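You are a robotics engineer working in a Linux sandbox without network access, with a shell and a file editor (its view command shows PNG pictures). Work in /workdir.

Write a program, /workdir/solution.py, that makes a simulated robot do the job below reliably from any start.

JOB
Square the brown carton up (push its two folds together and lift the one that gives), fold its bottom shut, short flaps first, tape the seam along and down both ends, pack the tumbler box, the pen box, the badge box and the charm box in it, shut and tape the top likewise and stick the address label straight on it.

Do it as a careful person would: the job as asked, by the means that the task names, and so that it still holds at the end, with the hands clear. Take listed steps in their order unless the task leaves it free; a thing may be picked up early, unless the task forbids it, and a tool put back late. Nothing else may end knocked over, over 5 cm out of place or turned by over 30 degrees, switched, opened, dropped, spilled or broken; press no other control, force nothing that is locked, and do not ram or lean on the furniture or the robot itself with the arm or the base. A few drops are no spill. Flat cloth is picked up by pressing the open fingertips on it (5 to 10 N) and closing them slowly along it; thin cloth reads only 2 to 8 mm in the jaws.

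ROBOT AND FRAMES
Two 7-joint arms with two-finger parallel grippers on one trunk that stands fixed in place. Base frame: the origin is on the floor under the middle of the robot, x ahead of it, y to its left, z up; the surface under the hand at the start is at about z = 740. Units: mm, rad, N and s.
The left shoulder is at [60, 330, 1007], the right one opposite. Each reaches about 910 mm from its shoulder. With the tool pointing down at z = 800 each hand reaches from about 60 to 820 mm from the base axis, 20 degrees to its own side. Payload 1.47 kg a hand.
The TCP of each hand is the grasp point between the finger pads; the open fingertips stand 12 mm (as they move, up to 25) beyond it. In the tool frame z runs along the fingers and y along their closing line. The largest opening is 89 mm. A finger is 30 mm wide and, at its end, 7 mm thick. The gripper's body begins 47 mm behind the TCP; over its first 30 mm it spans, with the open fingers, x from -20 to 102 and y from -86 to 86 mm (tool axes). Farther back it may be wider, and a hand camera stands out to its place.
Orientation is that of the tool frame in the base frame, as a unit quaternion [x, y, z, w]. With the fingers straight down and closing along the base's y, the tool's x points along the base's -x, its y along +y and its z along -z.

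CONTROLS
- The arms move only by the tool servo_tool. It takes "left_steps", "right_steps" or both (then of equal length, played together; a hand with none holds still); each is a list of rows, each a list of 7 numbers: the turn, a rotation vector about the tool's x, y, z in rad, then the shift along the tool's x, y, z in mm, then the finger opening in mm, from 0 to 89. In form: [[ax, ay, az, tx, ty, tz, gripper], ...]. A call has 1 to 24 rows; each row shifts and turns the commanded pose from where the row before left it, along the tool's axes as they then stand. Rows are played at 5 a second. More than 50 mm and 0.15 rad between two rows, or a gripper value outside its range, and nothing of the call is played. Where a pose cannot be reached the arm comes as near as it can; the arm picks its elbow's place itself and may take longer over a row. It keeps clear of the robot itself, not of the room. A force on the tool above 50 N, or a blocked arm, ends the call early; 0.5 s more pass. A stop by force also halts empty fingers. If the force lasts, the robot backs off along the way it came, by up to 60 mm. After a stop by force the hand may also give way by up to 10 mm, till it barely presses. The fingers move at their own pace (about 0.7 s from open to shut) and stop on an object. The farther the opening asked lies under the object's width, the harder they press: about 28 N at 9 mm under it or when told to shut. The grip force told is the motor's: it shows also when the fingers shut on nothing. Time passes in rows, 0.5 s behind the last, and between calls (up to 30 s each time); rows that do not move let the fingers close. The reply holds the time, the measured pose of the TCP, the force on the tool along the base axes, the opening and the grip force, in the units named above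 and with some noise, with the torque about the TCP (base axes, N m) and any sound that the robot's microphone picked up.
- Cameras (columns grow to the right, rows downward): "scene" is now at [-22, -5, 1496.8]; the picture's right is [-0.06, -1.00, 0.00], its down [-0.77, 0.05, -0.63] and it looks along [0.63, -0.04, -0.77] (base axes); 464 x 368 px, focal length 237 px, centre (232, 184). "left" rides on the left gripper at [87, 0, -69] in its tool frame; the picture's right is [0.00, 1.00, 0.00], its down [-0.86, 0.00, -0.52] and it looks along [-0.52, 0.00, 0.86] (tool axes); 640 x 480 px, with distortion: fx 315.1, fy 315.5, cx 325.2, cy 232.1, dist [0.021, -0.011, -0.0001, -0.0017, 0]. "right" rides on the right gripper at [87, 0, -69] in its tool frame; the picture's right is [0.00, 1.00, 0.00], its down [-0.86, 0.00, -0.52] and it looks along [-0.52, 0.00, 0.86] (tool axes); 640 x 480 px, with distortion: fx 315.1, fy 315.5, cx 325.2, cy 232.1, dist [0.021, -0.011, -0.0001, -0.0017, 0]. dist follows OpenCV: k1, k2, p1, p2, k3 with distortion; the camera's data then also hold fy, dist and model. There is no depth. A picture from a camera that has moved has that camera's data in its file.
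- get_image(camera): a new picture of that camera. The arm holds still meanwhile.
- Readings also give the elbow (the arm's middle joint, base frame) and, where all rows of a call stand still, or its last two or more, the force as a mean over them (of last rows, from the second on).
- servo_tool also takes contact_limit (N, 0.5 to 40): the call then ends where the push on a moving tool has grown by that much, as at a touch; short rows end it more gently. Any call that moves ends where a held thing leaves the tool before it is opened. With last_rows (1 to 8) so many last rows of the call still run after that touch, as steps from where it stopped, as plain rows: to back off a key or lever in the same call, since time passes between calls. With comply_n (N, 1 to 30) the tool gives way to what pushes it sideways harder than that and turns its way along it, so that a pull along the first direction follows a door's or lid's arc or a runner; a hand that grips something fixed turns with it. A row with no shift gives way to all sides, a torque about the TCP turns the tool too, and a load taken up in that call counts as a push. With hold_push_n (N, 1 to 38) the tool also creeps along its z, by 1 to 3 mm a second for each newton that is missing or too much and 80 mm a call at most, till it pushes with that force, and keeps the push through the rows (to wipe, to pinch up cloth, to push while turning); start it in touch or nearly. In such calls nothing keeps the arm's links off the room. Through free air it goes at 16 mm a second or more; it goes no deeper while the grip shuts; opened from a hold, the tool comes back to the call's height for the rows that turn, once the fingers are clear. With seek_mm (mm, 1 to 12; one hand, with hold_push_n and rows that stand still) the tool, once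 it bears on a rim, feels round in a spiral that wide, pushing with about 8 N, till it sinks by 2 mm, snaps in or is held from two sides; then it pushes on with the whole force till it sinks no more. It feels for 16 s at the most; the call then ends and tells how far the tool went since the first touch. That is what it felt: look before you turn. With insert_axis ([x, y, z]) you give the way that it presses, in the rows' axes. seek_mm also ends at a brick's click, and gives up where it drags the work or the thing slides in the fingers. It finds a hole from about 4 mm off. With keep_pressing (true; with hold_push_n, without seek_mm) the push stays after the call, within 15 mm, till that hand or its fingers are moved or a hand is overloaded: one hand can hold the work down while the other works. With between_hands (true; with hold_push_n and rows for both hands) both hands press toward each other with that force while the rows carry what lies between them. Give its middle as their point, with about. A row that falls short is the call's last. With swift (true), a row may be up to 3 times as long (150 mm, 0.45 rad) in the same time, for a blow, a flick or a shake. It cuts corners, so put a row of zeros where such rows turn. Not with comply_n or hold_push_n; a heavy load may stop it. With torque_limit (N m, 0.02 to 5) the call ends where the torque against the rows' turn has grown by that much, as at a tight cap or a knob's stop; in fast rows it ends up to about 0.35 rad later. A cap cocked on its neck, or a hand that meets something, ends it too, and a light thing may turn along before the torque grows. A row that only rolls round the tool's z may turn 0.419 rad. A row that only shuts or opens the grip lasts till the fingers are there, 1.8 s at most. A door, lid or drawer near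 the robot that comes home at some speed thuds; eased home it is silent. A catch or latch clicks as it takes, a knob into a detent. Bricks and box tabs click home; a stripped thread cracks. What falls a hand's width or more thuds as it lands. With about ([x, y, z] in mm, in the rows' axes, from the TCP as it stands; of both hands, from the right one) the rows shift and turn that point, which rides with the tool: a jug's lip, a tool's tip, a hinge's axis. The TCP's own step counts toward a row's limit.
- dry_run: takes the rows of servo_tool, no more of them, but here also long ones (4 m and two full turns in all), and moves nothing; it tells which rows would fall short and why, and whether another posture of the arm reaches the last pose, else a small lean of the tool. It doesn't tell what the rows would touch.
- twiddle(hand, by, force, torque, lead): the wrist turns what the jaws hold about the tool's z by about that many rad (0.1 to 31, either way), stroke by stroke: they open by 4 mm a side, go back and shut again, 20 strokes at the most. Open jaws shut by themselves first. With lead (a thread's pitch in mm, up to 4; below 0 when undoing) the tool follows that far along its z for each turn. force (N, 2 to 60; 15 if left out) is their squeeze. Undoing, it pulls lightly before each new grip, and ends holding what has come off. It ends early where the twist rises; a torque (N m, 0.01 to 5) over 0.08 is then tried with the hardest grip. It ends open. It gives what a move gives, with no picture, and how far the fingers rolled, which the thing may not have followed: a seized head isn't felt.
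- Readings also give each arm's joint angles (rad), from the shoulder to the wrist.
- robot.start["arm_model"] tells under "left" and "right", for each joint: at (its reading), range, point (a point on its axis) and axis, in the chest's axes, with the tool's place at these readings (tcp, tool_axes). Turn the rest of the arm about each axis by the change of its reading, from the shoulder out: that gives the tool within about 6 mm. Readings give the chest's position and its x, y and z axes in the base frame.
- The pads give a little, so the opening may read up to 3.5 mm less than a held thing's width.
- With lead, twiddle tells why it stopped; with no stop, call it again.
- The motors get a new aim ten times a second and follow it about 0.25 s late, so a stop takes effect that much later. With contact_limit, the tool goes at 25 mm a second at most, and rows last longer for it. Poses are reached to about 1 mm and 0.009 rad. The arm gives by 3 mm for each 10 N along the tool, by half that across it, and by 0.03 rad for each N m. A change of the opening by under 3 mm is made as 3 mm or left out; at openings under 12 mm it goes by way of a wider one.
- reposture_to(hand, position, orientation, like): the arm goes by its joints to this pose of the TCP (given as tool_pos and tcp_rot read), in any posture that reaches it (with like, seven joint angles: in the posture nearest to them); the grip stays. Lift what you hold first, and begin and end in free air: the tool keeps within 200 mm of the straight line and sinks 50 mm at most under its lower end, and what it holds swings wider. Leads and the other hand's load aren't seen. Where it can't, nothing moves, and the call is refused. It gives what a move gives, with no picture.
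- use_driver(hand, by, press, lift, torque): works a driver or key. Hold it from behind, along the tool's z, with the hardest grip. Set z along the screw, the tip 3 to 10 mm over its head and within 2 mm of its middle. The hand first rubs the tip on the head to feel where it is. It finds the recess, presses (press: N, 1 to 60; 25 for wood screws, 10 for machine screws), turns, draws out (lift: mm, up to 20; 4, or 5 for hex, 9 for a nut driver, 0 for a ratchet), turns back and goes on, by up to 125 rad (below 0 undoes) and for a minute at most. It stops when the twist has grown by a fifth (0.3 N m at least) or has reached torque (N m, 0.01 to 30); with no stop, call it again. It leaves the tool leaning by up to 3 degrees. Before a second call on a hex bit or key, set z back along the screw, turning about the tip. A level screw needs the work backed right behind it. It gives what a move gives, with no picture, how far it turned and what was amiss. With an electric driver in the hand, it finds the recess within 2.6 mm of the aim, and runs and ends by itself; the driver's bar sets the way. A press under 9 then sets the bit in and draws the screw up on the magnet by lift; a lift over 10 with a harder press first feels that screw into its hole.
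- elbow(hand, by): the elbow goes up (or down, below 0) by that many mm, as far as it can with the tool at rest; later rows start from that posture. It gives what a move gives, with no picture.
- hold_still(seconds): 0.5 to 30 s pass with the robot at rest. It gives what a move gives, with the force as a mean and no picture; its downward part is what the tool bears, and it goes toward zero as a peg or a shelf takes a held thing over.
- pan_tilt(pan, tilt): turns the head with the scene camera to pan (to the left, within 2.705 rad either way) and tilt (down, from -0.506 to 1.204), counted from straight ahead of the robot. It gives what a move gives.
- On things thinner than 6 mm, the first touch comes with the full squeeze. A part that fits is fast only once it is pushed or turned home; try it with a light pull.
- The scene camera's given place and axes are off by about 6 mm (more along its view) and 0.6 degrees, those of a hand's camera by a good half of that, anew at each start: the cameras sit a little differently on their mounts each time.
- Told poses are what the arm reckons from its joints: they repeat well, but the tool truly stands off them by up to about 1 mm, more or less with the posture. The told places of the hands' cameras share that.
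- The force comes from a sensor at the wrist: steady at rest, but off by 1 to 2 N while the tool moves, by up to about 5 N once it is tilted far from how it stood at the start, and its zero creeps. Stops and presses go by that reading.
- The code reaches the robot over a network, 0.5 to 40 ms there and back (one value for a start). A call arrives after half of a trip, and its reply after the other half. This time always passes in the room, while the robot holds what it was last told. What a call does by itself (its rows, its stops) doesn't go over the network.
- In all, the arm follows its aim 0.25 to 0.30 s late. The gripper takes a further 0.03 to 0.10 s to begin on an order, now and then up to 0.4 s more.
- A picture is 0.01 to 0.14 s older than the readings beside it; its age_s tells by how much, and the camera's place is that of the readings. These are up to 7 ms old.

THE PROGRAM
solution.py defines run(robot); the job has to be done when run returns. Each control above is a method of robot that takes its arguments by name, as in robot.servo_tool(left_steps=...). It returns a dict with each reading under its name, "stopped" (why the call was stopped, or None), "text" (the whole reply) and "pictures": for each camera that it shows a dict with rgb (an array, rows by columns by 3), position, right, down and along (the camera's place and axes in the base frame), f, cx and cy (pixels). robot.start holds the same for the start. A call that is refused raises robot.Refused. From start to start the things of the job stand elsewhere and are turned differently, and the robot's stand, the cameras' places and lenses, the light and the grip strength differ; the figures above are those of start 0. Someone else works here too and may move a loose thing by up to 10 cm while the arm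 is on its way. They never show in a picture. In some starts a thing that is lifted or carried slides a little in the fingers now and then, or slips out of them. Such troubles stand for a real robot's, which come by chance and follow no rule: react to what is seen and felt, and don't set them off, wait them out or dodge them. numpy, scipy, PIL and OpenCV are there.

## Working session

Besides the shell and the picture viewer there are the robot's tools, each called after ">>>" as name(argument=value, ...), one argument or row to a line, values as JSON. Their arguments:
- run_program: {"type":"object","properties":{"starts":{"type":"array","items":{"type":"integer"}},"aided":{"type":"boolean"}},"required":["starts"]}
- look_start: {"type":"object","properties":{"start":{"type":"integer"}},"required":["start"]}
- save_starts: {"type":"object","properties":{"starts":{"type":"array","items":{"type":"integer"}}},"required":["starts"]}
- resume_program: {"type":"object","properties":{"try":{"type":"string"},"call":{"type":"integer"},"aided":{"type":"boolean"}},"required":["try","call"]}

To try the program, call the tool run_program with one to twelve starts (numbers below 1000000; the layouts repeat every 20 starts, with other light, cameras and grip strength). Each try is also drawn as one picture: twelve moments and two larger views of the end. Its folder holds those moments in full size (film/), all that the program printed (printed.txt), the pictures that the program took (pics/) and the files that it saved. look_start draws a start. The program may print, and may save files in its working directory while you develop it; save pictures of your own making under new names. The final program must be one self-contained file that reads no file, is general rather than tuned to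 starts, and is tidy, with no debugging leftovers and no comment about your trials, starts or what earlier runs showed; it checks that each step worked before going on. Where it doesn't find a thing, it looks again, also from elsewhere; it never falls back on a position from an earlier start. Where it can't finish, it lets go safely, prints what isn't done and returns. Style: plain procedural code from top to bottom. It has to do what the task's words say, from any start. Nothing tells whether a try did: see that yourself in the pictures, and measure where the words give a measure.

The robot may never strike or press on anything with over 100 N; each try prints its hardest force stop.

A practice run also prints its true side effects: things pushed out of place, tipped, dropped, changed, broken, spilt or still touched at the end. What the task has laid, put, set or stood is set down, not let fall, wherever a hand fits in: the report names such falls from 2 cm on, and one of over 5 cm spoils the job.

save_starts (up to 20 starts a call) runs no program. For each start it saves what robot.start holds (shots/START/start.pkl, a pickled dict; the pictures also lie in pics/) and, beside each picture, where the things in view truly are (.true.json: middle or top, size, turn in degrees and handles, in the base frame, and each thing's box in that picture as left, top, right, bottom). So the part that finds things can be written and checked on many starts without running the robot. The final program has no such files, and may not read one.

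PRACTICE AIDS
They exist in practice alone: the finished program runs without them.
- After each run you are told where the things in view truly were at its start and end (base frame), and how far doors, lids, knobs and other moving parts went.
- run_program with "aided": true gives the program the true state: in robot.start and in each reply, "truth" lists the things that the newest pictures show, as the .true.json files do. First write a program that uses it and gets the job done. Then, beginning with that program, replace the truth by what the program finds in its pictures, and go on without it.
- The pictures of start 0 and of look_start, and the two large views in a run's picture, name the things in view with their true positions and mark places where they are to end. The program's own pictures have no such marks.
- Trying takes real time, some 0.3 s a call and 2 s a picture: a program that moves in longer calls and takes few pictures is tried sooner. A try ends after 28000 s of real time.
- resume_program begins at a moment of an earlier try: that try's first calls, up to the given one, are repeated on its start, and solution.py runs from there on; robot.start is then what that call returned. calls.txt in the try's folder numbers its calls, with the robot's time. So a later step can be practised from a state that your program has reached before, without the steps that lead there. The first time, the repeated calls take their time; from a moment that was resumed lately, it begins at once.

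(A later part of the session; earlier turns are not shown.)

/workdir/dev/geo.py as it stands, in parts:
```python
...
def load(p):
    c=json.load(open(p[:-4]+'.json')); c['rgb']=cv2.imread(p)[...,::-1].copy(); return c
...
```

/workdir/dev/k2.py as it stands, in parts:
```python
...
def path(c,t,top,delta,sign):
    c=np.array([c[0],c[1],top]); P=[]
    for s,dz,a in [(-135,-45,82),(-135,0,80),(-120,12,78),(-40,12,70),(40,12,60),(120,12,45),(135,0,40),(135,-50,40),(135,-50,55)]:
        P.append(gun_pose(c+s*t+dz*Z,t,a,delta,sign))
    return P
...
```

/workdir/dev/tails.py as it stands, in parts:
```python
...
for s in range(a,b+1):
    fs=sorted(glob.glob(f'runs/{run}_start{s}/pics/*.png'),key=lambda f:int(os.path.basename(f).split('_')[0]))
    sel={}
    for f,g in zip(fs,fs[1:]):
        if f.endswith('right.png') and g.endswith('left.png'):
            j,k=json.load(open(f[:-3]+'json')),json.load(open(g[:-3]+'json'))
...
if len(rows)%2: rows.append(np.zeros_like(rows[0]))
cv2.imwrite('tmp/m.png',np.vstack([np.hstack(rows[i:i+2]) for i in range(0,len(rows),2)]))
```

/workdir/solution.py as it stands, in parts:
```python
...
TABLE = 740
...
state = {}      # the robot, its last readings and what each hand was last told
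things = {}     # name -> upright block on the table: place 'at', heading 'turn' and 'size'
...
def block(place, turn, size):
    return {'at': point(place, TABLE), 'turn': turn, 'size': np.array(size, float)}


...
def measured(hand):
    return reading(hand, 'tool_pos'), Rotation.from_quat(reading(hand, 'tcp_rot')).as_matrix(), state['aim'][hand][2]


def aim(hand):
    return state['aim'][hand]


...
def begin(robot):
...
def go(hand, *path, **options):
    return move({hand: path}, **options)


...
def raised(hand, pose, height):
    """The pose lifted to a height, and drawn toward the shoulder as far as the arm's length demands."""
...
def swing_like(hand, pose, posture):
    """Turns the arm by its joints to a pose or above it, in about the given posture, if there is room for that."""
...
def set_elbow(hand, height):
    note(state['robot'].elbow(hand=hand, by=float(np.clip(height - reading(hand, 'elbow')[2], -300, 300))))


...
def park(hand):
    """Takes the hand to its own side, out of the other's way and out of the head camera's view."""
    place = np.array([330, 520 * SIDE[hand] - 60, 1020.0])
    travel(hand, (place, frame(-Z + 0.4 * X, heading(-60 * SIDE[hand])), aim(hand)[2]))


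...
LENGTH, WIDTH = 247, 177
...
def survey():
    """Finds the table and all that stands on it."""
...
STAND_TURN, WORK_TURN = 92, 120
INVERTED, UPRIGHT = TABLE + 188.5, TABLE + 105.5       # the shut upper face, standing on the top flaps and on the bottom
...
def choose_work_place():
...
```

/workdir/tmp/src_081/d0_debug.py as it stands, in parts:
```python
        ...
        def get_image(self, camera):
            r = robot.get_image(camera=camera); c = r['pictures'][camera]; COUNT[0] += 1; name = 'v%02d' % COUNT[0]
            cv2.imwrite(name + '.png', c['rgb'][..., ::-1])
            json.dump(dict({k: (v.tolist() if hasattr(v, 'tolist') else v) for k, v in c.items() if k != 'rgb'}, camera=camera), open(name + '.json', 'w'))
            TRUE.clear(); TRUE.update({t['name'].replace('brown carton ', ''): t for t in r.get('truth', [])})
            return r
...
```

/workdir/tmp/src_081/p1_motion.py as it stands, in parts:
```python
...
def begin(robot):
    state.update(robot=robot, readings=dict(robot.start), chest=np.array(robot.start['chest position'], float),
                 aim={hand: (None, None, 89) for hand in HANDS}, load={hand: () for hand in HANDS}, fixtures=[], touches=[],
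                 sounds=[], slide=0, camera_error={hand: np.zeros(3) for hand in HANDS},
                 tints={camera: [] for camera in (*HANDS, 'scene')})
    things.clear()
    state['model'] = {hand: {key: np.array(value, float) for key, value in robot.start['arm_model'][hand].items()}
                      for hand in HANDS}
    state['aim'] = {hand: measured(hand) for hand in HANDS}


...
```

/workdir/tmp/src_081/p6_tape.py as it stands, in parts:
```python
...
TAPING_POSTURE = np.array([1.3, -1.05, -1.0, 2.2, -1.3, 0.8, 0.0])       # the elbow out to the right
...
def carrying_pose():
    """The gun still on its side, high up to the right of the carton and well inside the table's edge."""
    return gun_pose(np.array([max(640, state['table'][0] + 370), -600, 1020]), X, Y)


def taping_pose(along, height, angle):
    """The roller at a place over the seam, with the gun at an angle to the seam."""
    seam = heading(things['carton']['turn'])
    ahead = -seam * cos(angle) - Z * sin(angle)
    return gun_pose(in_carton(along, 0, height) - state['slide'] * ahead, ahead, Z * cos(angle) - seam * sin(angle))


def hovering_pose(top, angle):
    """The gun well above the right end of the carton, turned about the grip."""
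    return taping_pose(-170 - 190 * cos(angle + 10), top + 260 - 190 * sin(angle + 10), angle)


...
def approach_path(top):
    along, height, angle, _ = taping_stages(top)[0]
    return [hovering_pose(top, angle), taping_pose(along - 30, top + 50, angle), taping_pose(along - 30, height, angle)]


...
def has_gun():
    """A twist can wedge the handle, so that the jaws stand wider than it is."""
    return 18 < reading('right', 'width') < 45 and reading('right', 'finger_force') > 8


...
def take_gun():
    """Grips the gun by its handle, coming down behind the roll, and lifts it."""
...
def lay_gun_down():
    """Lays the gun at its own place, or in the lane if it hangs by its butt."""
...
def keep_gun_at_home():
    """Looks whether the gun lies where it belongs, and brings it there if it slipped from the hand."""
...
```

```bash
cd /workdir; cat > dev/ends.py <<'E'
import glob,cv2,numpy as np,os,json,sys
# ends.py run first last : per start: badge in, all in, bottom tails, top tails, last picture
run,a,b=sys.argv[1],int(sys.argv[2]),int(sys.argv[3])
rows=[]
for s in range(a,b+1):
    fs=sorted(glob.glob(f'runs/{run}_start{s}/pics/*.png'),key=lambda f:int(os.path.basename(f).split('_')[0]))
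    js=[json.load(open(f[:-3]+'json')) for f in fs]
    inside=[f for f,j in zip(fs,js) if f.endswith('right.png') and abs(j['position'][2]-1187)<7 and j['along'][2]<-0.95][-2:]
    sel={}
    for f,g,j,k in zip(fs,fs[1:],js,js[1:]):
        if f.endswith('right.png') and g.endswith('left.png') and abs(j['along'][2]+0.75)<0.15 and abs(k['along'][2]+0.75)<0.15 and j['along'][1]>0.3 and k['along'][1]<-0.2:
            sel['bottom' if k['position'][2]>1030 else 'top']=[f,g]
    names=(inside+[None,None])[:2]+sel.get('bottom',[None,None])+sel.get('top',[None,None])+[fs[-1]]
    ims=[cv2.resize(cv2.imread(f)[40:370,100:540],(200,150),interpolation=cv2.INTER_AREA) if f else np.zeros((150,200,3),np.uint8) for f in names]
    cv2.putText(ims[0],str(s),(4,14),0,0.5,(0,255,255),1); rows.append(np.hstack(ims))
cv2.imwrite('tmp/m.png',np.vstack(rows))
E
python3 dev/ends.py 086 1037 1044; grep -l "no tape comes" runs/0[6-8]*/printed.txt | tr '\n' ' '; echo; python3 - <<'E'
import re
for run in ('081_start1028','081_start1031','081_start1032','086_start1038','086_start1043','086_start1044'):
    L=[l.split() for l in open(f'/workdir/runs/{run}/calls.txt')]
    for i,l in enumerate(L):
        if l[3]=='dry_run' and L[i+1][3]=='get_image' and L[i-2][3]=='reposture_to':
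            print(run[-4:], l[0], ' '.join(x[3][:2]+'%.1f'%(float(x[1])-float(y[1])) for x,y in zip(L[i+2:i+27],L[i+1:])))
E
```

```text
runs/061_start159/printed.txt runs/064_start162/printed.txt runs/064_start163/printed.txt runs/068_start203/printed.txt runs/069_start239/printed.txt runs/071_start1023/printed.txt runs/081_start1031/printed.txt runs/081_start1032/printed.txt runs/086_start1038/printed.txt runs/086_start1043/printed.txt 
1028 130 se1.5 se2.9 se1.2 se2.0 se2.2 re4.9 se3.2 el1.0 ho1.0 se3.4 se1.9 se1.2 se1.7 se1.0 se1.4 se2.0 se4.3 se2.7 ge0.0 ge0.1 se2.9 ge0.0 se3.2 ge0.0 se4.4
1028 180 se1.5 se2.9 se1.2 se2.0 re1.8 se1.0 dr0.0 se1.9 se2.5 se2.4 se1.2 se0.9 se1.8 se4.8 ge0.0 se4.7 ge0.0 se3.1 se0.7 re3.3 se1.7 dr0.0 el0.9 se4.5 se1.0
1028 214 se1.5 se2.9 se1.2 se2.0 se2.3 re4.9 se3.2 el1.0 ho1.0 se2.7 se4.2 se3.3 se1.9 se1.0 se0.9 se0.8 se1.0 se1.1 se2.4 se0.9 se1.0 se4.2 se0.9 se0.8 se1.8
1028 457 se1.5 se3.1 se1.1 se2.0 se2.1 re4.7 se3.2 el0.9 ho1.0 se2.5 se4.3 se3.1 se1.9 se1.1 se0.7 se1.0 se0.8 se0.9 se1.2 se2.4 se0.9 se1.0 se4.0 se0.9 se0.8
1031 130 se1.5 se3.8 se1.1 se2.0 se2.3 re4.5 se3.1 el1.0 ho1.0 se2.6 se4.2 se2.8 se1.3 se1.0 se0.9 se0.8 se0.9 se1.2 se2.4 se0.9 se0.9 se1.0 ge0.0 se1.0 se1.0
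1031 193 se1.5 se3.7 se1.2 se1.9 se2.5 re4.5 se3.2 el1.0 ho1.0 se2.6 se4.2 se3.0 se1.3 se1.0 se0.9 se1.0 se1.1 se2.4 se0.9 se1.0 se4.2 se0.9 se1.7 se1.8 se1.8
1031 291 se1.7 se2.7 se1.2 se1.1 se1.3 se1.4 re5.3 se3.2 dr0.0 se3.6 se2.6 se0.9 se2.2 se4.0 ge0.0 se2.6 se5.3 dr0.0 ge0.0 se2.0 se2.8 se1.5 se1.4 se1.3 se4.6
1031 385 se1.8 se2.9 se1.1 se1.2 se1.2 se1.6 re4.7 se2.9 dr0.1 se9.3 se2.1 se1.0 se4.0 se2.9 ge0.1 se3.6 dr0.1 ge0.0 se2.0 se2.8 se0.9 se1.2 se1.1 se3.3 dr0.0
1031 468 se1.5 se2.9 se1.2 se1.9 se1.9 se1.5 se1.4 se1.7 se1.0 se1.5 se1.9 se5.2 ge0.0 se4.0 ge0.0 re5.4 se2.2 dr0.1 ge0.0 se2.2 se3.0 se1.1 se2.1 re2.4 se1.2
1031 487 se2.2 se3.0 se1.1 se2.1 re2.4 se1.2 dr0.0 se1.7 se2.5 se2.8 se1.2 se1.0 se1.9 se4.4 ge0.0 se6.6 se3.1 ge0.0 se2.8 se0.8 re2.6 re2.6 se1.1 dr0.1 el0.8
1031 523 se1.4 se3.0 se1.1 se2.0 se2.4 re4.3 se3.5 el1.0 ho1.0 se2.5 se4.3 se3.3 se1.3 se1.0 se0.7 se1.0 se0.7 se1.0 se1.1 se2.4 se0.9 se1.0 se4.1 se1.0 se0.7
1032 17 se1.8 se2.0 se1.5 se1.1 se1.2 se2.9 dr0.1 se2.8 se2.3 se1.5 se1.0 se2.1 se5.2 se2.9 ge0.1 se3.6 ge0.0 se4.0 dr0.1 se2.4 dr0.0 se3.4 se5.3 se0.8 se4.1
1032 139 se1.5 se3.0 se1.1 se1.9 se3.0 re4.6 se3.3 el1.1 ho1.0 se2.5 se4.3 se2.8 se1.4 se0.9 se0.9 se1.0 se1.1 se2.4 se0.9 se1.1 ge0.0 se1.2 se0.9 se3.0 re4.5
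1032 197 se1.7 se2.9 se1.2 se1.9 se2.8 re4.6 se3.2 el1.0 ho1.1 se2.5 se4.3 se3.2 se1.3 se1.0 se0.7 se0.9 se1.0 se1.2 se2.3 se1.0 se0.9 ge0.0 se1.0 se0.9 se3.0
1032 254 se1.5 se3.7 se1.2 se2.1 re1.8 se2.2 dr0.0 se1.9 se2.6 se2.9 se1.9 se0.9 se1.8 se4.6 ge0.0 se6.9 se2.6 ge0.0 se2.9 se0.8 re4.7 se1.8 dr0.1 el0.8 se4.5
1032 289 se1.7 se2.9 se1.1 se2.0 se2.9 re4.6 se3.2 el1.1 ho1.0 se2.5 se4.3 se2.9 se1.3 se1.0 se0.9 se0.8 se0.9 se1.2 se2.3 se1.0 se0.9 se4.1 se1.0 se0.7 se1.8
1032 575 se1.7 se2.9 se1.2 se1.9 se2.9 re4.5 se3.2 el0.9 ho1.0 se2.6 se4.2 se3.0 se1.4 se0.9 se1.0 se0.7 se1.0 se1.1 se2.4 se0.9 se1.0 se4.1 se1.0 se1.7 se1.7
1038 148 se2.2 se3.0 se1.1 se1.9 se2.7 re2.3 re2.2 se3.1 el1.0 ho1.0 se2.6 se4.2 se3.1 se1.4 se0.9 se0.7 se1.0 se0.7 se0.9 se0.7 se1.2 se2.3 se0.9 se0.9 se3.9
1038 234 se1.5 se2.9 se1.2 se1.9 se2.9 re2.3 re2.3 se3.3 el1.0 ho1.0 se2.6 se4.2 se3.0 se1.7 se0.9 se0.9 se0.7 se1.0 se1.1 se2.3 se1.0 se1.1 ge0.0 se0.9 se1.1
1038 294 se1.5 se2.9 se1.1 se2.0 se2.9 re2.3 re2.1 se3.1 el1.1 ho1.0 se2.6 se4.2 se3.4 se1.1 se1.0 se0.9 se0.7 se0.7 se1.0 se0.7 se1.1 se2.3 se1.0 se1.0 se4.0
1038 573 se1.6 se2.9 se1.9 se1.9 se3.0 re2.4 re2.2 se3.1 el0.8 ho1.0 se2.6 se4.2 se3.2 se1.3 se1.0 se0.7 se0.9 se0.7 se1.0 se0.7 se1.1 se2.3 se1.0 se0.9 se3.9
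1043 168 se1.5 se2.9 se1.2 se2.7 se2.9 re6.1 se3.3 el1.0 ho1.0 se2.7 se4.3 se3.1 se1.8 se1.0 se0.9 se0.8 se0.9 se1.1 se2.4 se0.9 se1.0 se4.1 se1.0 se0.7 se1.7
1043 445 se1.6 se3.0 se1.1 se2.1 se3.1 re4.9 se3.3 el0.9 ho1.0 se2.6 se4.2 se3.0 se2.1 se0.9 se1.0 se0.7 se0.7 se1.0 se1.1 se2.4 se0.9 se1.5 ge0.0 se1.0 se1.0
1043 521 se1.6 se3.0 se1.2 se2.8 se2.9 re5.3 se3.2 el0.8 ho1.0 se2.7 se4.3 se2.9 se1.9 se0.9 se0.8 se0.9 se0.7 se1.0 se1.1 se2.4 se0.9 se1.0 se4.1 se0.9 se0.8
1044 117 se1.5 se3.7 se1.2 se1.9 se2.8 se1.8 se1.2 se1.7 se1.0 se1.6 se1.2 se5.6 ge0.0 se4.0 ge0.1 se3.1 ge0.1 re5.5 se1.0 re3.6 se1.9 dr0.0 ge0.1 se1.6 se3.0
1044 140 se1.6 se3.0 se1.1 se2.0 re3.8 se1.2 dr0.0 se2.0 se2.4 se2.9 se1.2 se1.0 se1.7 se4.7 ge0.1 se3.6 re3.0 se1.2 se2.8 ge0.0 se3.2 se1.5 re2.5 se0.8 dr0.1
1044 177 se1.5 se3.0 se1.1 se2.0 se2.6 re2.4 re2.1 se3.3 el1.0 ho1.1 se2.5 se4.3 se2.5 se1.8 se1.0 se1.0 se0.7 se0.8 se0.9 se1.2 se2.3 se1.0 se1.3 se4.5 se0.9
1044 372 se1.7 se2.3 se1.7 se1.2 se1.2 se1.6 dr0.1 se2.8 se2.8 se0.8 se0.9 se2.2 se4.2 ge0.0 se3.3 se4.7 dr0.0 ge0.1 se1.6 se2.2 se1.5 se1.1 se2.0 se6.2 se0.8
1044 474 se1.5 se2.9 se1.9 se2.0 se2.8 re5.2 se3.5 el0.9 ho1.0 se2.6 se4.2 se3.3 se1.9 se1.0 se0.7 se1.0 se0.7 se1.0 se1.1 se2.4 se0.9 se1.0 se4.0 se0.9 se0.8
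```

View /workdir/tmp/m.png

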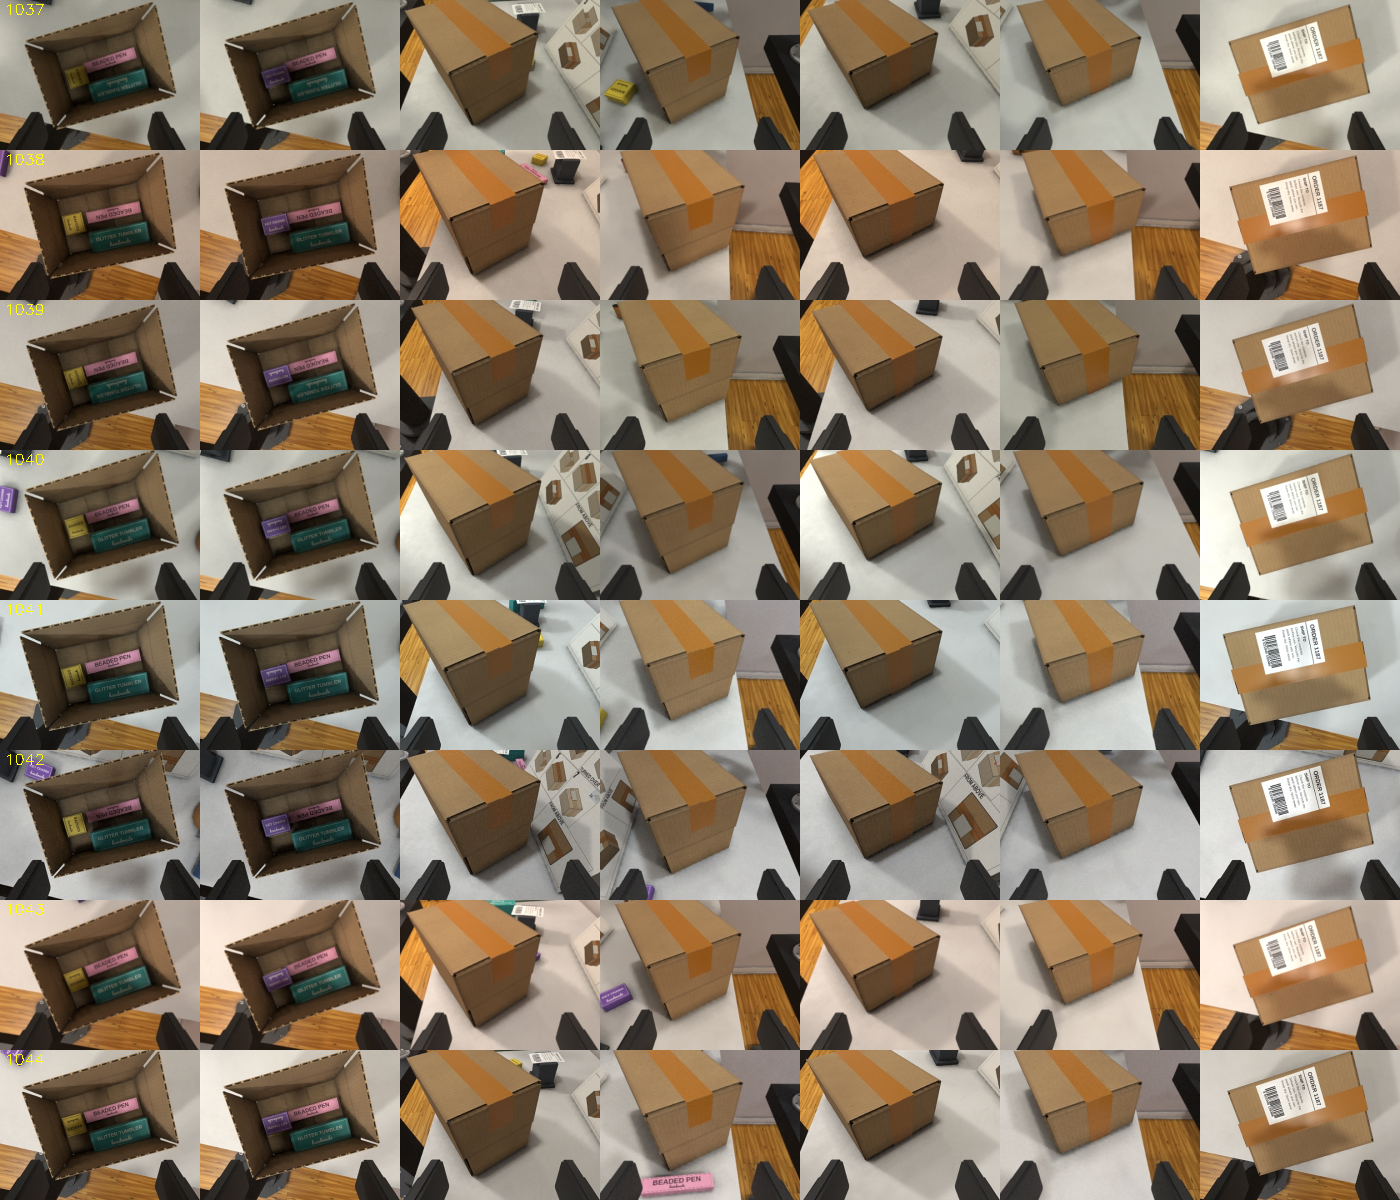

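```bash
cd /workdir/src; sed -n '/^def choose_work_place/,/^def /p' p*.py | head -32; sed -n '/^def in_carton/,/^def /p' p*.py | head -6; grep -n "^INVERTED\|^UPRIGHT\|INVERTED =\|UPRIGHT =" p*.py; sed -n '/^def centre_carton/,/^def /p' p*.py | head -16
```

```text
def choose_work_place():
    costs = {}
    for x in range(470, 571, 10):
        for y in range(-260, -149, 10):
            state['work place'] = point((x, y), TABLE)
            room = gaps(room_at_work_place(), fixed_things()).min()
            too_far = stretch('right', squeeze_pose('right', point((x, y), INVERTED + 50), WORK_TURN, 0, 42, 150)) - 690
            costs[x, y] = np.hypot(x - 505, y + 230) + 10 * max(0, 25 - room, too_far, state['table'][0] + 125 - x)
    state['work place'] = point(min(costs, key=costs.get), TABLE)


def tube_of(carton):
def in_carton(along, across, height):
    """A point from the carton's middle: along its seam, across it away from the robot, and at a height."""
    carton = things['carton']
    return point(carton['at'] + along * heading(carton['turn']) + across * heading(carton['turn'] - 90), height)


p5_carton.py:6:INVERTED, UPRIGHT = TABLE + 188.5, TABLE + 105.5       # the shut upper face, standing on the top flaps and on the bottom
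def centre_carton(top):
    """Brings the folded carton back to the work place if it has been pushed off it."""
    carton = things['carton']
    if np.linalg.norm(carton['at'] - state['work place']) > 20 or abs(carton['turn'] - WORK_TURN) > 5:
        persist(turn_carton, lambda *placing: swivelling_stages(*placing, 136 if top == INVERTED else 73), state['carton forms'][0])
        find_carton()


# ---------------------------------------------------------------- taping

GUN_TILT = 43       # of the fingers from the normal of the gun's side; the handle then rests against the palm
GRIPPING_POSTURE = np.array([-0.6, -0.3, 0.1, 2.4, 0.9, 0.7, 1.7])
TAPING_POSTURE = np.array([1.3, -1.05, -1.0, 2.2, -1.3, 0.8, 0.0])       # the elbow out to the right
BRIDGING_POSTURE = np.array([0.7, 0.2, 0.15, 1.9, 0.15, 0.5, -0.3])        # the left elbow high, clear of the right wrist
ROLLER = 11         # its radius
PUSH = 10           # on the roller
```

```bash
cd /workdir/src; sed -n '/^def poise_gun/,/^def touch/p;/^def carrying_pose/,/^def taping/p;/^def hovering_pose/,/^def taping_st/p' ../tmp/src_071/p6_tape.py; grep -n "^TAPING_POSTURE" ../tmp/src_071/p6_tape.py; cat > ../tmp/t_seat.py <<'E'


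def seat():
    p, R, _ = measured('right')
    for t in state['robot'].get_image(camera='right').get('truth', []):
        if 'gun' in t['name'] and has_gun():
            c, h = R.T @ (np.array(t['centre']) - p), R.T @ (np.array(t['handles'][0]) - p)
            return '%.1f(%.0f)' % (np.degrees(np.arctan2(-(c - h)[0], (c - h)[2])), np.linalg.norm(h[[0, 2]]))
    return '-'


def run(robot):
    begin(robot)
    survey(); choose_work_place(); park('left')
    out = open('seat.txt', 'w')
    for cycle in range(5):
        top = (INVERTED, UPRIGHT)[cycle % 2]
        things['carton'] = block(state['work place'], WORK_TURN, (LENGTH, WIDTH, top - TABLE))
        try:
            take_gun(); row = [seat()]
            entry = hovering_pose(top, 60)
            go('right', raised('right', aim('right'), 1000), carrying_pose(), step=30); row.append(seat())
            swing_like('right', entry, TAPING_POSTURE); row.append(seat())
            go('right', entry, approach_path(top)[0]); row.append(seat())
            set_elbow('right', 1075)
            go('right', *approach_path(top), step=25); row.append(seat())
            go('right', approach_path(top)[1], raised('right', taping_pose(-120, top + 90, 100), top), hovering_pose(top, 60)); row.append(seat())
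            print(cycle, *row, file=out, flush=True)
            lay_gun_down(); keep_gun_at_home()
        except RuntimeError as e:
            print(cycle, e, file=out, flush=True); break
E
cat p[1-7]_*.py ../tmp/t_seat.py > ../solution.py; python3 undefined.py ../solution.py
```

```text
def carrying_pose():
    """The gun still on its side, high up to the right of the carton."""
    return gun_pose(np.array([640, -600, 1020]), X, Y)


def taping_pose(along, height, angle):
def hovering_pose(top, angle):
    """The gun well above the right end of the carton, turned about the grip."""
    return taping_pose(-170 - 190 * cos(angle + 10), top + 260 - 190 * sin(angle + 10), angle)


def taping_stages(top):
def poise_gun(top):
    """Brings the gun over the right end, in the posture in which the arm can make the whole stroke."""
    hover = approach_path(top)[0]
    insist(go('right', raised('right', aim('right'), 1000), carrying_pose(), step=30))
    for aside in (120, 90, 60):     # as far from the left arm as the wall allows
        entry = shifted(hover, -aside * Y)
        if swing_room('right', posture_like('right', entry, TAPING_POSTURE)) > 35:
            break
    if not swing_like('right', entry, TAPING_POSTURE):
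        insist(change_posture('right', [entry, *stroke_path(top)], []))
    insist(go('right', entry, hover))
    if not has_gun():
        raise RuntimeError('the gun has slipped from the hand')
    set_elbow('right', 1075)
    wait(0.5)
    state['tare'] = force('right')      # the gun's weight, and the sensor's zero at this tilt


def touch_right_end(top):
7:TAPING_POSTURE = np.array([1.6, -1.6, -1.45, 1.5, -0.5, 1.2, -0.25])       # the elbow out to the right
```

>>> run_program(
  starts=[1031,1032,1038,1043,1025,1027],
  aided=true,
)

```text
start 1031: the program ran to its end; ended at 408 s after 218 calls; force stops 0; side effects: none; picture: runs/087_start1031/film.png
truly, at the start (base frame, mm): brown carton middle [390.0, -160.0, 742.0], turned -90.0 degrees; tumbler box middle [427.0, 280.0, 768.0], turned -162.0 degrees; brown carton inside top [345.0, -160.0, 828.0], turned -90.0 degrees; pen box middle [464.0, 106.0, 752.0], turned -88.0 degrees; badge box middle [567.0, 193.0, 755.0], turned -131.0 degrees; charm box middle [281.0, 111.0, 752.0], turned 7.0 degrees; address label middle [600.0, 75.0, 830.0], turned -90.0 degrees; brown carton left wall middle [390.0, -125.0, 749.0], turned to 2.0 degrees (shut 90.0, open 0.0); brown carton left top flap middle [480.0, -125.0, 749.0], turned to 0.0 degrees (shut 90.0, open 0.0); brown carton front top flap middle [484.0, -160.0, 742.0], turned to 0.0 degrees (shut 90.0, open 0.0); brown carton back wall middle [390.0, -330.0, 752.0], turned to 178.0 degrees (shut 90.0, open 0.0); brown carton left bottom flap middle [300.0, -125.0, 749.0], turned to 0.0 degrees (shut 90.0, open 0.0); brown carton front bottom flap middle [296.0, -160.0, 742.0], turned to 0.0 degrees (shut 90.0, open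 0.0); brown carton back top flap middle [484.0, -330.0, 752.0], turned to 0.0 degrees (shut 90.0, open 0.0); label block middle [600.0, 75.0, 785.0], turned -90.0 degrees; brown carton back bottom flap middle [296.0, -330.0, 752.0], turned to 0.0 degrees (shut 90.0, open 0.0)
truly, at the end (base frame, mm): brown carton middle [390.0, -160.0, 742.0], turned -90.0 degrees; tumbler box middle [427.0, 280.0, 768.0], turned -162.0 degrees; brown carton inside top [345.0, -160.0, 828.0], turned -90.0 degrees; pen box middle [464.0, 106.0, 752.0], turned -88.0 degrees; badge box middle [567.0, 193.0, 755.0], turned -131.0 degrees; charm box middle [281.0, 111.0, 752.0], turned 7.0 degrees; address label middle [600.0, 75.0, 830.0], turned -90.0 degrees; blue tape gun middle [435.0, -594.0, 769.0], turned 10.0 degrees; brown carton right wall middle [390.0, -365.0, 745.0], turned to 2.0 degrees (shut 90.0, open 0.0); brown carton right top flap middle [480.0, -365.0, 745.0], turned to -0.0 degrees (shut 90.0, open 0.0); brown carton right bottom flap middle [300.0, -365.0, 745.0], turned to -0.0 degrees (shut 90.0, open 0.0); brown carton back wall middle [390.0, -330.0, 752.0], turned to 178.0 degrees (shut 90.0, open 0.0); brown carton back top flap middle [484.0, -330.0, 752.0], turned to 0.0 degrees (shut 90.0, open 0.0); brown carton back bottom flap middle [296.0, -330.0, 752.0], turned to 0.0 degrees (shut 90.0, open 0.0)
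truly, parts that move: brown carton left wall turns from 90 (shut) to 0 (open) degrees: 2 at the start, 2 to 2 on the way, 2 at the end; brown carton left top flap turns from 90 (shut) to 0 (open) degrees: 0 at the start, 0 to 0 on the way, 0 at the end; brown carton front top flap turns from 90 (shut) to 0 (open) degrees: 0 at the start, 0 to 0 on the way, 0 at the end; brown carton back wall turns from 90 (shut) to 0 (open) degrees: 178 at the start, 178 to 178 on the way, 178 at the end; brown carton left bottom flap turns from 90 (shut) to 0 (open) degrees: 0 at the start, 0 to 0 on the way, 0 at the end; brown carton front bottom flap turns from 90 (shut) to 0 (open) degrees: 0 at the start, 0 to 0 on the way, 0 at the end; brown carton back top flap turns from 90 (shut) to 0 (open) degrees: 0 at the start, 0 to 0 on the way, 0 at the end; brown carton back bottom flap turns from 90 (shut) to 0 (open) degrees: 0 at the start, 0 to 0 on the way, 0 at the end

start 1032: the program ran to its end; ended at 457 s after 231 calls; force stops 0; side effects: none; picture: runs/087_start1032/film.png
truly, at the start (base frame, mm): brown carton middle [423.0, -263.0, 742.0], turned -96.0 degrees; tumbler box middle [545.0, 240.0, 768.0], turned -172.0 degrees; brown carton inside top [378.0, -258.0, 828.0], turned -96.0 degrees; pen box middle [418.0, -18.0, 752.0], turned 27.0 degrees; badge box middle [517.0, 133.0, 755.0], turned 150.0 degrees; charm box middle [645.0, -147.0, 752.0], turned -173.0 degrees; address label middle [667.0, 34.0, 830.0], turned -115.0 degrees; brown carton left top flap middle [516.0, -237.0, 749.0], turned to 0.0 degrees (shut 90.0, open 0.0); brown carton front top flap middle [516.0, -272.0, 742.0], turned to 0.0 degrees (shut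 90.0, open 0.0); brown carton left wall middle [426.0, -228.0, 749.0], turned to 2.0 degrees (shut 90.0, open 0.0); brown carton back top flap middle [498.0, -441.0, 752.0], turned to 0.0 degrees (shut 90.0, open 0.0); brown carton back wall middle [405.0, -432.0, 752.0], turned to 178.0 degrees (shut 90.0, open 0.0); brown carton left bottom flap middle [337.0, -218.0, 749.0], turned to 0.0 degrees (shut 90.0, open 0.0); brown carton front bottom flap middle [329.0, -253.0, 742.0], turned to 0.0 degrees (shut 90.0, open 0.0); brown carton back bottom flap middle [311.0, -422.0, 752.0], turned to 0.0 degrees (shut 90.0, open 0.0); leaflet middle [810.0, -302.0, 873.0], turned -90.0 degrees
truly, at the end (base frame, mm): brown carton middle [423.0, -263.0, 742.0], turned -96.0 degrees; tumbler box middle [545.0, 240.0, 768.0], turned -172.0 degrees; brown carton inside top [378.0, -258.0, 828.0], turned -96.0 degrees; pen box middle [418.0, -18.0, 752.0], turned 27.0 degrees; badge box middle [517.0, 133.0, 755.0], turned 150.0 degrees; charm box middle [645.0, -147.0, 752.0], turned -173.0 degrees; address label middle [667.0, 34.0, 830.0], turned -115.0 degrees; blue tape gun middle [575.0, -651.0, 769.0], turned 3.0 degrees; brown carton right top flap middle [491.0, -476.0, 745.0], turned to -0.0 degrees (shut 90.0, open 0.0); brown carton back top flap middle [498.0, -441.0, 752.0], turned to 0.0 degrees (shut 90.0, open 0.0); brown carton right wall middle [401.0, -467.0, 745.0], turned to 2.0 degrees (shut 90.0, open 0.0); brown carton back wall middle [405.0, -432.0, 752.0], turned to 178.0 degrees (shut 90.0, open 0.0); brown carton right bottom flap middle [312.0, -457.0, 745.0], turned to -0.0 degrees (shut 90.0, open 0.0); brown carton back bottom flap middle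 [311.0, -422.0, 752.0], turned to 0.0 degrees (shut 90.0, open 0.0)
truly, parts that move: brown carton left top flap turns from 90 (shut) to 0 (open) degrees: 0 at the start, 0 to 0 on the way, 0 at the end; brown carton front top flap turns from 90 (shut) to 0 (open) degrees: 0 at the start, 0 to 0 on the way, 0 at the end; brown carton left wall turns from 90 (shut) to 0 (open) degrees: 2 at the start, 2 to 2 on the way, 2 at the end; brown carton back top flap turns from 90 (shut) to 0 (open) degrees: 0 at the start, 0 to 0 on the way, 0 at the end; brown carton back wall turns from 90 (shut) to 0 (open) degrees: 178 at the start, 178 to 178 on the way, 178 at the end; brown carton left bottom flap turns from 90 (shut) to 0 (open) degrees: 0 at the start, 0 to 0 on the way, 0 at the end; brown carton front bottom flap turns from 90 (shut) to 0 (open) degrees: 0 at the start, 0 to 0 on the way, 0 at the end; brown carton back bottom flap turns from 90 (shut) to 0 (open) degrees: 0 at the start, 0 to 0 on the way, 0 at the end

start 1038: the program ran to its end; ended at 332 s after 198 calls; force stops 0; side effects: none; picture: runs/087_start1038/film.png
truly, at the start (base frame, mm): brown carton middle [601.0, -108.0, 742.0], turned -68.0 degrees; tumbler box middle [532.0, 254.0, 768.0], turned 177.0 degrees; brown carton inside top [560.0, -125.0, 828.0], turned -68.0 degrees; pen box middle [529.0, 57.0, 752.0], turned 1.0 degrees; badge box middle [779.0, 246.0, 755.0], turned -36.0 degrees; charm box middle [590.0, 148.0, 752.0], turned -179.0 degrees; address label middle [856.0, 118.0, 830.0], turned -93.0 degrees; brown carton left bottom flap middle [505.0, -109.0, 749.0], turned to 0.0 degrees (shut 90.0, open 0.0); brown carton front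 bottom flap middle [514.0, -143.0, 742.0], turned to 0.0 degrees (shut 90.0, open 0.0); brown carton back bottom flap middle [577.0, -301.0, 752.0], turned to 0.0 degrees (shut 90.0, open 0.0); brown carton left wall middle [588.0, -75.0, 749.0], turned to 2.0 degrees (shut 90.0, open 0.0); brown carton back wall middle [664.0, -266.0, 752.0], turned to 178.0 degrees (shut 90.0, open 0.0); brown carton left top flap middle [672.0, -42.0, 749.0], turned to 0.0 degrees (shut 90.0, open 0.0); brown carton front top flap middle [689.0, -73.0, 742.0], turned to 0.0 degrees (shut 90.0, open 0.0); brown carton back top flap middle [751.0, -231.0, 752.0], turned to 0.0 degrees (shut 90.0, open 0.0)
truly, at the end (base frame, mm): brown carton middle [601.0, -108.0, 742.0], turned -68.0 degrees; tumbler box middle [532.0, 254.0, 768.0], turned 177.0 degrees; brown carton inside top [560.0, -125.0, 828.0], turned -68.0 degrees; pen box middle [529.0, 57.0, 752.0], turned 1.0 degrees; badge box middle [779.0, 246.0, 755.0], turned -36.0 degrees; charm box middle [590.0, 148.0, 752.0], turned -179.0 degrees; address label middle [856.0, 118.0, 830.0], turned -93.0 degrees; blue tape gun middle [690.0, -510.0, 769.0], turned 32.0 degrees; brown carton right bottom flap middle [593.0, -332.0, 745.0], turned to -0.0 degrees (shut 90.0, open 0.0); brown carton back bottom flap middle [577.0, -301.0, 752.0], turned to 0.0 degrees (shut 90.0, open 0.0); brown carton right wall middle [677.0, -299.0, 745.0], turned to 2.0 degrees (shut 90.0, open 0.0); brown carton back wall middle [664.0, -266.0, 752.0], turned to 178.0 degrees (shut 90.0, open 0.0); brown carton right top flap middle [761.0, -265.0, 745.0], turned to -0.0 degrees (shut 90.0, open 0.0); brown carton back top flap middle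 [751.0, -231.0, 752.0], turned to 0.0 degrees (shut 90.0, open 0.0)
truly, parts that move: brown carton left bottom flap turns from 90 (shut) to 0 (open) degrees: 0 at the start, 0 to 0 on the way, 0 at the end; brown carton front bottom flap turns from 90 (shut) to 0 (open) degrees: 0 at the start, 0 to 0 on the way, 0 at the end; brown carton back bottom flap turns from 90 (shut) to 0 (open) degrees: 0 at the start, 0 to 0 on the way, 0 at the end; brown carton left wall turns from 90 (shut) to 0 (open) degrees: 2 at the start, 2 to 2 on the way, 2 at the end; brown carton back wall turns from 90 (shut) to 0 (open) degrees: 178 at the start, 178 to 178 on the way, 178 at the end; brown carton left top flap turns from 90 (shut) to 0 (open) degrees: 0 at the start, 0 to 0 on the way, 0 at the end; brown carton front top flap turns from 90 (shut) to 0 (open) degrees: 0 at the start, 0 to 0 on the way, 0 at the end; brown carton back top flap turns from 90 (shut) to 0 (open) degrees: 0 at the start, 0 to 0 on the way, 0 at the end

start 1043: the program ran to its end; ended at 395 s after 207 calls; force stops 0; side effects: none; picture: runs/087_start1043/film.png
truly, at the start (base frame, mm): brown carton middle [521.0, -339.0, 742.0], turned -9.0 degrees; tumbler box middle [607.0, 192.0, 768.0], turned 175.0 degrees; brown carton inside top [514.0, -383.0, 828.0], turned -9.0 degrees; pen box middle [525.0, -37.0, 752.0], turned -20.0 degrees; badge box middle [538.0, 88.0, 755.0], turned 104.0 degrees; charm box middle [678.0, -153.0, 752.0], turned -145.0 degrees; address label middle [705.0, 17.0, 830.0], turned -108.0 degrees; label block middle [705.0, 17.0, 785.0], turned -108.0 degrees; brown carton left bottom flap middle [472.0, -423.0, 749.0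], turned to 0.0 degrees (shut 90.0, open 0.0); brown carton left wall middle [486.0, -334.0, 749.0], turned to 2.0 degrees (shut 90.0, open 0.0); brown carton left top flap middle [500.0, -245.0, 749.0], turned to 0.0 degrees (shut 90.0, open 0.0); brown carton front top flap middle [536.0, -247.0, 742.0], turned to 0.0 degrees (shut 90.0, open 0.0); brown carton front bottom flap middle [506.0, -432.0, 742.0], turned to 0.0 degrees (shut 90.0, open 0.0); brown carton back top flap middle [703.0, -273.0, 752.0], turned to 0.0 degrees (shut 90.0, open 0.0)
truly, at the end (base frame, mm): brown carton middle [521.0, -339.0, 742.0], turned -9.0 degrees; tumbler box middle [607.0, 192.0, 768.0], turned 175.0 degrees; brown carton inside top [514.0, -383.0, 828.0], turned -9.0 degrees; pen box middle [525.0, -37.0, 752.0], turned -20.0 degrees; badge box middle [538.0, 88.0, 755.0], turned 104.0 degrees; charm box middle [678.0, -153.0, 752.0], turned -145.0 degrees; address label middle [705.0, 17.0, 830.0], turned -108.0 degrees; blue tape gun middle [682.0, -658.0, 769.0], turned -5.0 degrees; brown carton back bottom flap middle [674.0, -459.0, 752.0], turned to 0.0 degrees (shut 90.0, open 0.0); brown carton front bottom flap middle [506.0, -432.0, 742.0], turned to 0.0 degrees (shut 90.0, open 0.0); brown carton left bottom flap middle [472.0, -423.0, 749.0], turned to 0.0 degrees (shut 90.0, open 0.0); brown carton back wall middle [689.0, -366.0, 752.0], turned to 178.0 degrees (shut 90.0, open 0.0); brown carton left wall middle [486.0, -334.0, 749.0], turned to 2.0 degrees (shut 90.0, open 0.0)
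truly, parts that move: brown carton left bottom flap turns from 90 (shut) to 0 (open) degrees: 0 at the start, 0 to 0 on the way, 0 at the end; brown carton left wall turns from 90 (shut) to 0 (open) degrees: 2 at the start, 2 to 2 on the way, 2 at the end; brown carton left top flap turns from 90 (shut) to 0 (open) degrees: 0 at the start, 0 to 0 on the way, 0 at the end; brown carton front top flap turns from 90 (shut) to 0 (open) degrees: 0 at the start, 0 to 0 on the way, 0 at the end; brown carton front bottom flap turns from 90 (shut) to 0 (open) degrees: 0 at the start, 0 to 0 on the way, 0 at the end; brown carton back top flap turns from 90 (shut) to 0 (open) degrees: 0 at the start, 0 to 0 on the way, 0 at the end; brown carton back bottom flap turns from 90 (shut) to 0 (open) degrees: 0 at the start, 0 to 0 on the way, 0 at the end; brown carton back wall turns from 90 (shut) to 0 (open) degrees: 178 at the start, 178 to 178 on the way, 178 at the end

start 1025: the program ran to its end; ended at 323 s after 186 calls; force stops 0; side effects: none; picture: runs/087_start1025/film.png
truly, at the start (base frame, mm): brown carton middle [455.0, -76.0, 742.0], turned -118.0 degrees; tumbler box middle [501.0, 340.0, 768.0], turned -20.0 degrees; brown carton inside top [416.0, -55.0, 828.0], turned -118.0 degrees; pen box middle [405.0, 222.0, 752.0], turned 21.0 degrees; badge box middle [619.0, 63.0, 755.0], turned 91.0 degrees; charm box middle [675.0, 208.0, 752.0], turned -177.0 degrees; address label middle [571.0, 189.0, 830.0], turned -78.0 degrees; brown carton left wall middle [471.0, -46.0, 749.0], turned to 2.0 degrees (shut 90.0, open 0.0); brown carton left top flap middle [551.0, -88.0, 749.0], turned to 0.0 degrees (shut 90.0, open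 0.0); brown carton left bottom flap middle [392.0, -3.0, 749.0], turned to 0.0 degrees (shut 90.0, open 0.0); brown carton front top flap middle [537.0, -121.0, 742.0], turned to 0.0 degrees (shut 90.0, open 0.0); brown carton front bottom flap middle [372.0, -32.0, 742.0], turned to 0.0 degrees (shut 90.0, open 0.0); brown carton back wall middle [374.0, -226.0, 752.0], turned to 178.0 degrees (shut 90.0, open 0.0); brown carton back top flap middle [457.0, -271.0, 752.0], turned to 0.0 degrees (shut 90.0, open 0.0); label block middle [571.0, 189.0, 785.0], turned -78.0 degrees; brown carton back bottom flap middle [291.0, -181.0, 752.0], turned to 0.0 degrees (shut 90.0, open 0.0)
truly, at the end (base frame, mm): brown carton middle [455.0, -76.0, 742.0], turned -118.0 degrees; tumbler box middle [501.0, 340.0, 768.0], turned -20.0 degrees; brown carton inside top [416.0, -55.0, 828.0], turned -118.0 degrees; pen box middle [405.0, 222.0, 752.0], turned 21.0 degrees; badge box middle [619.0, 63.0, 755.0], turned 91.0 degrees; charm box middle [675.0, 208.0, 752.0], turned -177.0 degrees; address label middle [571.0, 189.0, 830.0], turned -78.0 degrees; blue tape gun middle [481.0, -443.0, 769.0], turned 35.0 degrees; brown carton back top flap middle [457.0, -271.0, 752.0], turned to 0.0 degrees (shut 90.0, open 0.0); brown carton back wall middle [374.0, -226.0, 752.0], turned to 178.0 degrees (shut 90.0, open 0.0); brown carton back bottom flap middle [291.0, -181.0, 752.0], turned to 0.0 degrees (shut 90.0, open 0.0); label block middle [571.0, 189.0, 785.0], turned -78.0 degrees; brown carton front top flap middle [537.0, -121.0, 742.0], turned to 0.0 degrees (shut 90.0, open 0.0)
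truly, parts that move: brown carton left wall turns from 90 (shut) to 0 (open) degrees: 2 at the start, 2 to 2 on the way, 2 at the end; brown carton left top flap turns from 90 (shut) to 0 (open) degrees: 0 at the start, 0 to 0 on the way, 0 at the end; brown carton left bottom flap turns from 90 (shut) to 0 (open) degrees: 0 at the start, 0 to 0 on the way, 0 at the end; brown carton front top flap turns from 90 (shut) to 0 (open) degrees: 0 at the start, 0 to 0 on the way, 0 at the end; brown carton front bottom flap turns from 90 (shut) to 0 (open) degrees: 0 at the start, 0 to 0 on the way, 0 at the end; brown carton back wall turns from 90 (shut) to 0 (open) degrees: 178 at the start, 178 to 178 on the way, 178 at the end; brown carton back top flap turns from 90 (shut) to 0 (open) degrees: 0 at the start, 0 to 0 on the way, 0 at the end; brown carton back bottom flap turns from 90 (shut) to 0 (open) degrees: 0 at the start, 0 to 0 on the way, 0 at the end

start 1027: the program ran to its end; ended at 432 s after 258 calls; force stops 0; side effects: none; picture: runs/087_start1027/film.png
truly, at the start (base frame, mm): brown carton middle [540.0, -160.0, 742.0], turned -90.0 degrees; tumbler box middle [571.0, 279.0, 768.0], turned -54.0 degrees; brown carton inside top [495.0, -160.0, 828.0], turned -90.0 degrees; pen box middle [565.0, 22.0, 752.0], turned -1.0 degrees; badge box middle [488.0, 102.0, 755.0], turned -109.0 degrees; charm box middle [739.0, -48.0, 752.0], turned -139.0 degrees; address label middle [750.0, 75.0, 830.0], turned -90.0 degrees; brown carton back bottom flap middle [446.0, -330.0, 752.0], turned to 0.0 degrees (shut 90.0, open 0.0); brown carton back wall middle [540.0, -330.0, 752.0], turned to 178.0 degrees (shut 90.0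, open 0.0); brown carton front bottom flap middle [446.0, -160.0, 742.0], turned to 0.0 degrees (shut 90.0, open 0.0); brown carton left bottom flap middle [450.0, -125.0, 749.0], turned to 0.0 degrees (shut 90.0, open 0.0); brown carton left wall middle [540.0, -125.0, 749.0], turned to 2.0 degrees (shut 90.0, open 0.0); brown carton back top flap middle [634.0, -330.0, 752.0], turned to 0.0 degrees (shut 90.0, open 0.0); brown carton front top flap middle [634.0, -160.0, 742.0], turned to 0.0 degrees (shut 90.0, open 0.0); brown carton left top flap middle [630.0, -125.0, 749.0], turned to 0.0 degrees (shut 90.0, open 0.0); label block middle [750.0, 75.0, 785.0], turned -90.0 degrees
truly, at the end (base frame, mm): brown carton middle [540.0, -160.0, 742.0], turned -90.0 degrees; tumbler box middle [571.0, 279.0, 768.0], turned -54.0 degrees; brown carton inside top [495.0, -160.0, 828.0], turned -90.0 degrees; pen box middle [565.0, 22.0, 752.0], turned -1.0 degrees; badge box middle [488.0, 102.0, 755.0], turned -109.0 degrees; charm box middle [739.0, -48.0, 752.0], turned -139.0 degrees; address label middle [750.0, 75.0, 830.0], turned -90.0 degrees; blue tape gun middle [582.0, -592.0, 769.0], turned 10.0 degrees; brown carton right wall middle [540.0, -365.0, 745.0], turned to 2.0 degrees (shut 90.0, open 0.0); brown carton right bottom flap middle [450.0, -365.0, 745.0], turned to -0.0 degrees (shut 90.0, open 0.0); brown carton right top flap middle [630.0, -365.0, 745.0], turned to -0.0 degrees (shut 90.0, open 0.0); brown carton back wall middle [540.0, -330.0, 752.0], turned to 178.0 degrees (shut 90.0, open 0.0); brown carton back bottom flap middle [446.0, -330.0, 752.0], turned to 0.0 degrees (shut 90.0, open 0.0); brown carton back top flap middle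 [634.0, -330.0, 752.0], turned to 0.0 degrees (shut 90.0, open 0.0)
truly, parts that move: brown carton back bottom flap turns from 90 (shut) to 0 (open) degrees: 0 at the start, 0 to 0 on the way, 0 at the end; brown carton back wall turns from 90 (shut) to 0 (open) degrees: 178 at the start, 178 to 178 on the way, 178 at the end; brown carton front bottom flap turns from 90 (shut) to 0 (open) degrees: 0 at the start, 0 to 0 on the way, 0 at the end; brown carton left bottom flap turns from 90 (shut) to 0 (open) degrees: 0 at the start, 0 to 0 on the way, 0 at the end; brown carton left wall turns from 90 (shut) to 0 (open) degrees: 2 at the start, 2 to 2 on the way, 2 at the end; brown carton back top flap turns from 90 (shut) to 0 (open) degrees: 0 at the start, 0 to 0 on the way, 0 at the end; brown carton front top flap turns from 90 (shut) to 0 (open) degrees: 0 at the start, 0 to 0 on the way, 0 at the end; brown carton left top flap turns from 90 (shut) to 0 (open) degrees: 0 at the start, 0 to 0 on the way, 0 at the end
```

```bash
cd /workdir; cp tmp/solution_081.py solution.py; for f in runs/087_*/seat.txt; do echo $f; cat $f; done
```

```text
runs/087_start1025/seat.txt
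0 47.5(47) 47.0(47) 46.0(47) 46.3(47) 45.9(46) 46.1(43)
1 47.5(47) 47.6(47) 46.4(47) 46.1(47) 46.5(44) 46.1(44)
2 47.0(48) 46.3(47) 46.0(47) 45.9(48) 45.7(47) 45.7(47)
3 46.7(48) 47.1(48) 46.2(48) 46.1(47) 46.2(48) 45.8(47)
4 46.4(47) 46.2(48) 45.3(47) 45.5(47) 45.2(47) 45.3(47)
runs/087_start1027/seat.txt
0 47.3(48) 46.9(48) 46.3(48) 46.3(49) 46.5(49) 46.3(48)
1 47.2(48) 47.2(47) 46.6(47) 46.3(49) 46.5(49) 46.6(48)
2 47.2(48) 46.5(48) 46.7(48) 46.4(48) 46.4(49) 46.4(42)
3 46.2(48) - - - - -
4 47.2(48) 47.2(48) 47.0(48) 46.1(41) 45.7(42) 46.6(32)
runs/087_start1031/seat.txt
0 47.1(48) 47.5(48) 45.6(47) 45.1(46) 45.5(47) 45.1(47)
1 47.0(47) 46.5(47) 45.3(47) 45.9(47) 45.6(47) 45.8(47)
2 47.1(48) - - - - -
3 46.8(48) 46.5(48) 45.4(47) 45.5(47) 46.1(47) 45.7(47)
4 46.7(47) 46.5(47) 43.9(44) 44.1(44) 44.1(44) 44.3(44)
runs/087_start1032/seat.txt
0 47.0(47) 46.6(48) 46.1(48) 46.3(48) 46.5(48) 46.6(48)
1 46.7(48) 46.3(48) 46.1(48) 45.9(47) 46.2(48) 46.1(48)
2 47.3(48) - - - - -
3 46.9(47) 46.8(47) 45.9(46) 46.1(47) 46.1(47) 46.1(47)
4 47.2(48) 46.6(48) 46.2(47) 46.1(47) 46.5(47) 46.5(47)
runs/087_start1038/seat.txt
0 45.2(45) 43.9(45) 44.6(47) 43.8(47) 44.2(47) 44.5(46)
1 45.5(45) 45.6(46) 45.3(47) 45.1(47) 45.5(47) 45.7(47)
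2 45.2(45) 45.0(45) 44.7(47) 44.3(46) 44.4(41) 44.9(40)
3 45.0(45) 43.9(46) 44.6(47) 44.3(47) 44.3(47) 44.6(47)
4 45.3(45) 45.0(46) 45.4(47) 44.7(47) 44.7(47) 44.8(47)
runs/087_start1043/seat.txt
0 47.4(46) 47.3(46) 46.7(49) 46.3(48) 46.7(48) 46.4(49)
1 46.8(47) 46.7(48) 45.0(48) 45.2(49) 45.4(48) 45.2(49)
2 47.1(47) 47.0(48) 44.9(48) 45.4(49) 45.3(48) 45.8(48)
3 46.7(47) 46.7(48) 44.9(49) 45.6(49) 45.6(48) 45.2(49)
4 47.4(48) 47.1(48) 46.1(49) 46.2(49) 46.1(49) 44.6(44)
```

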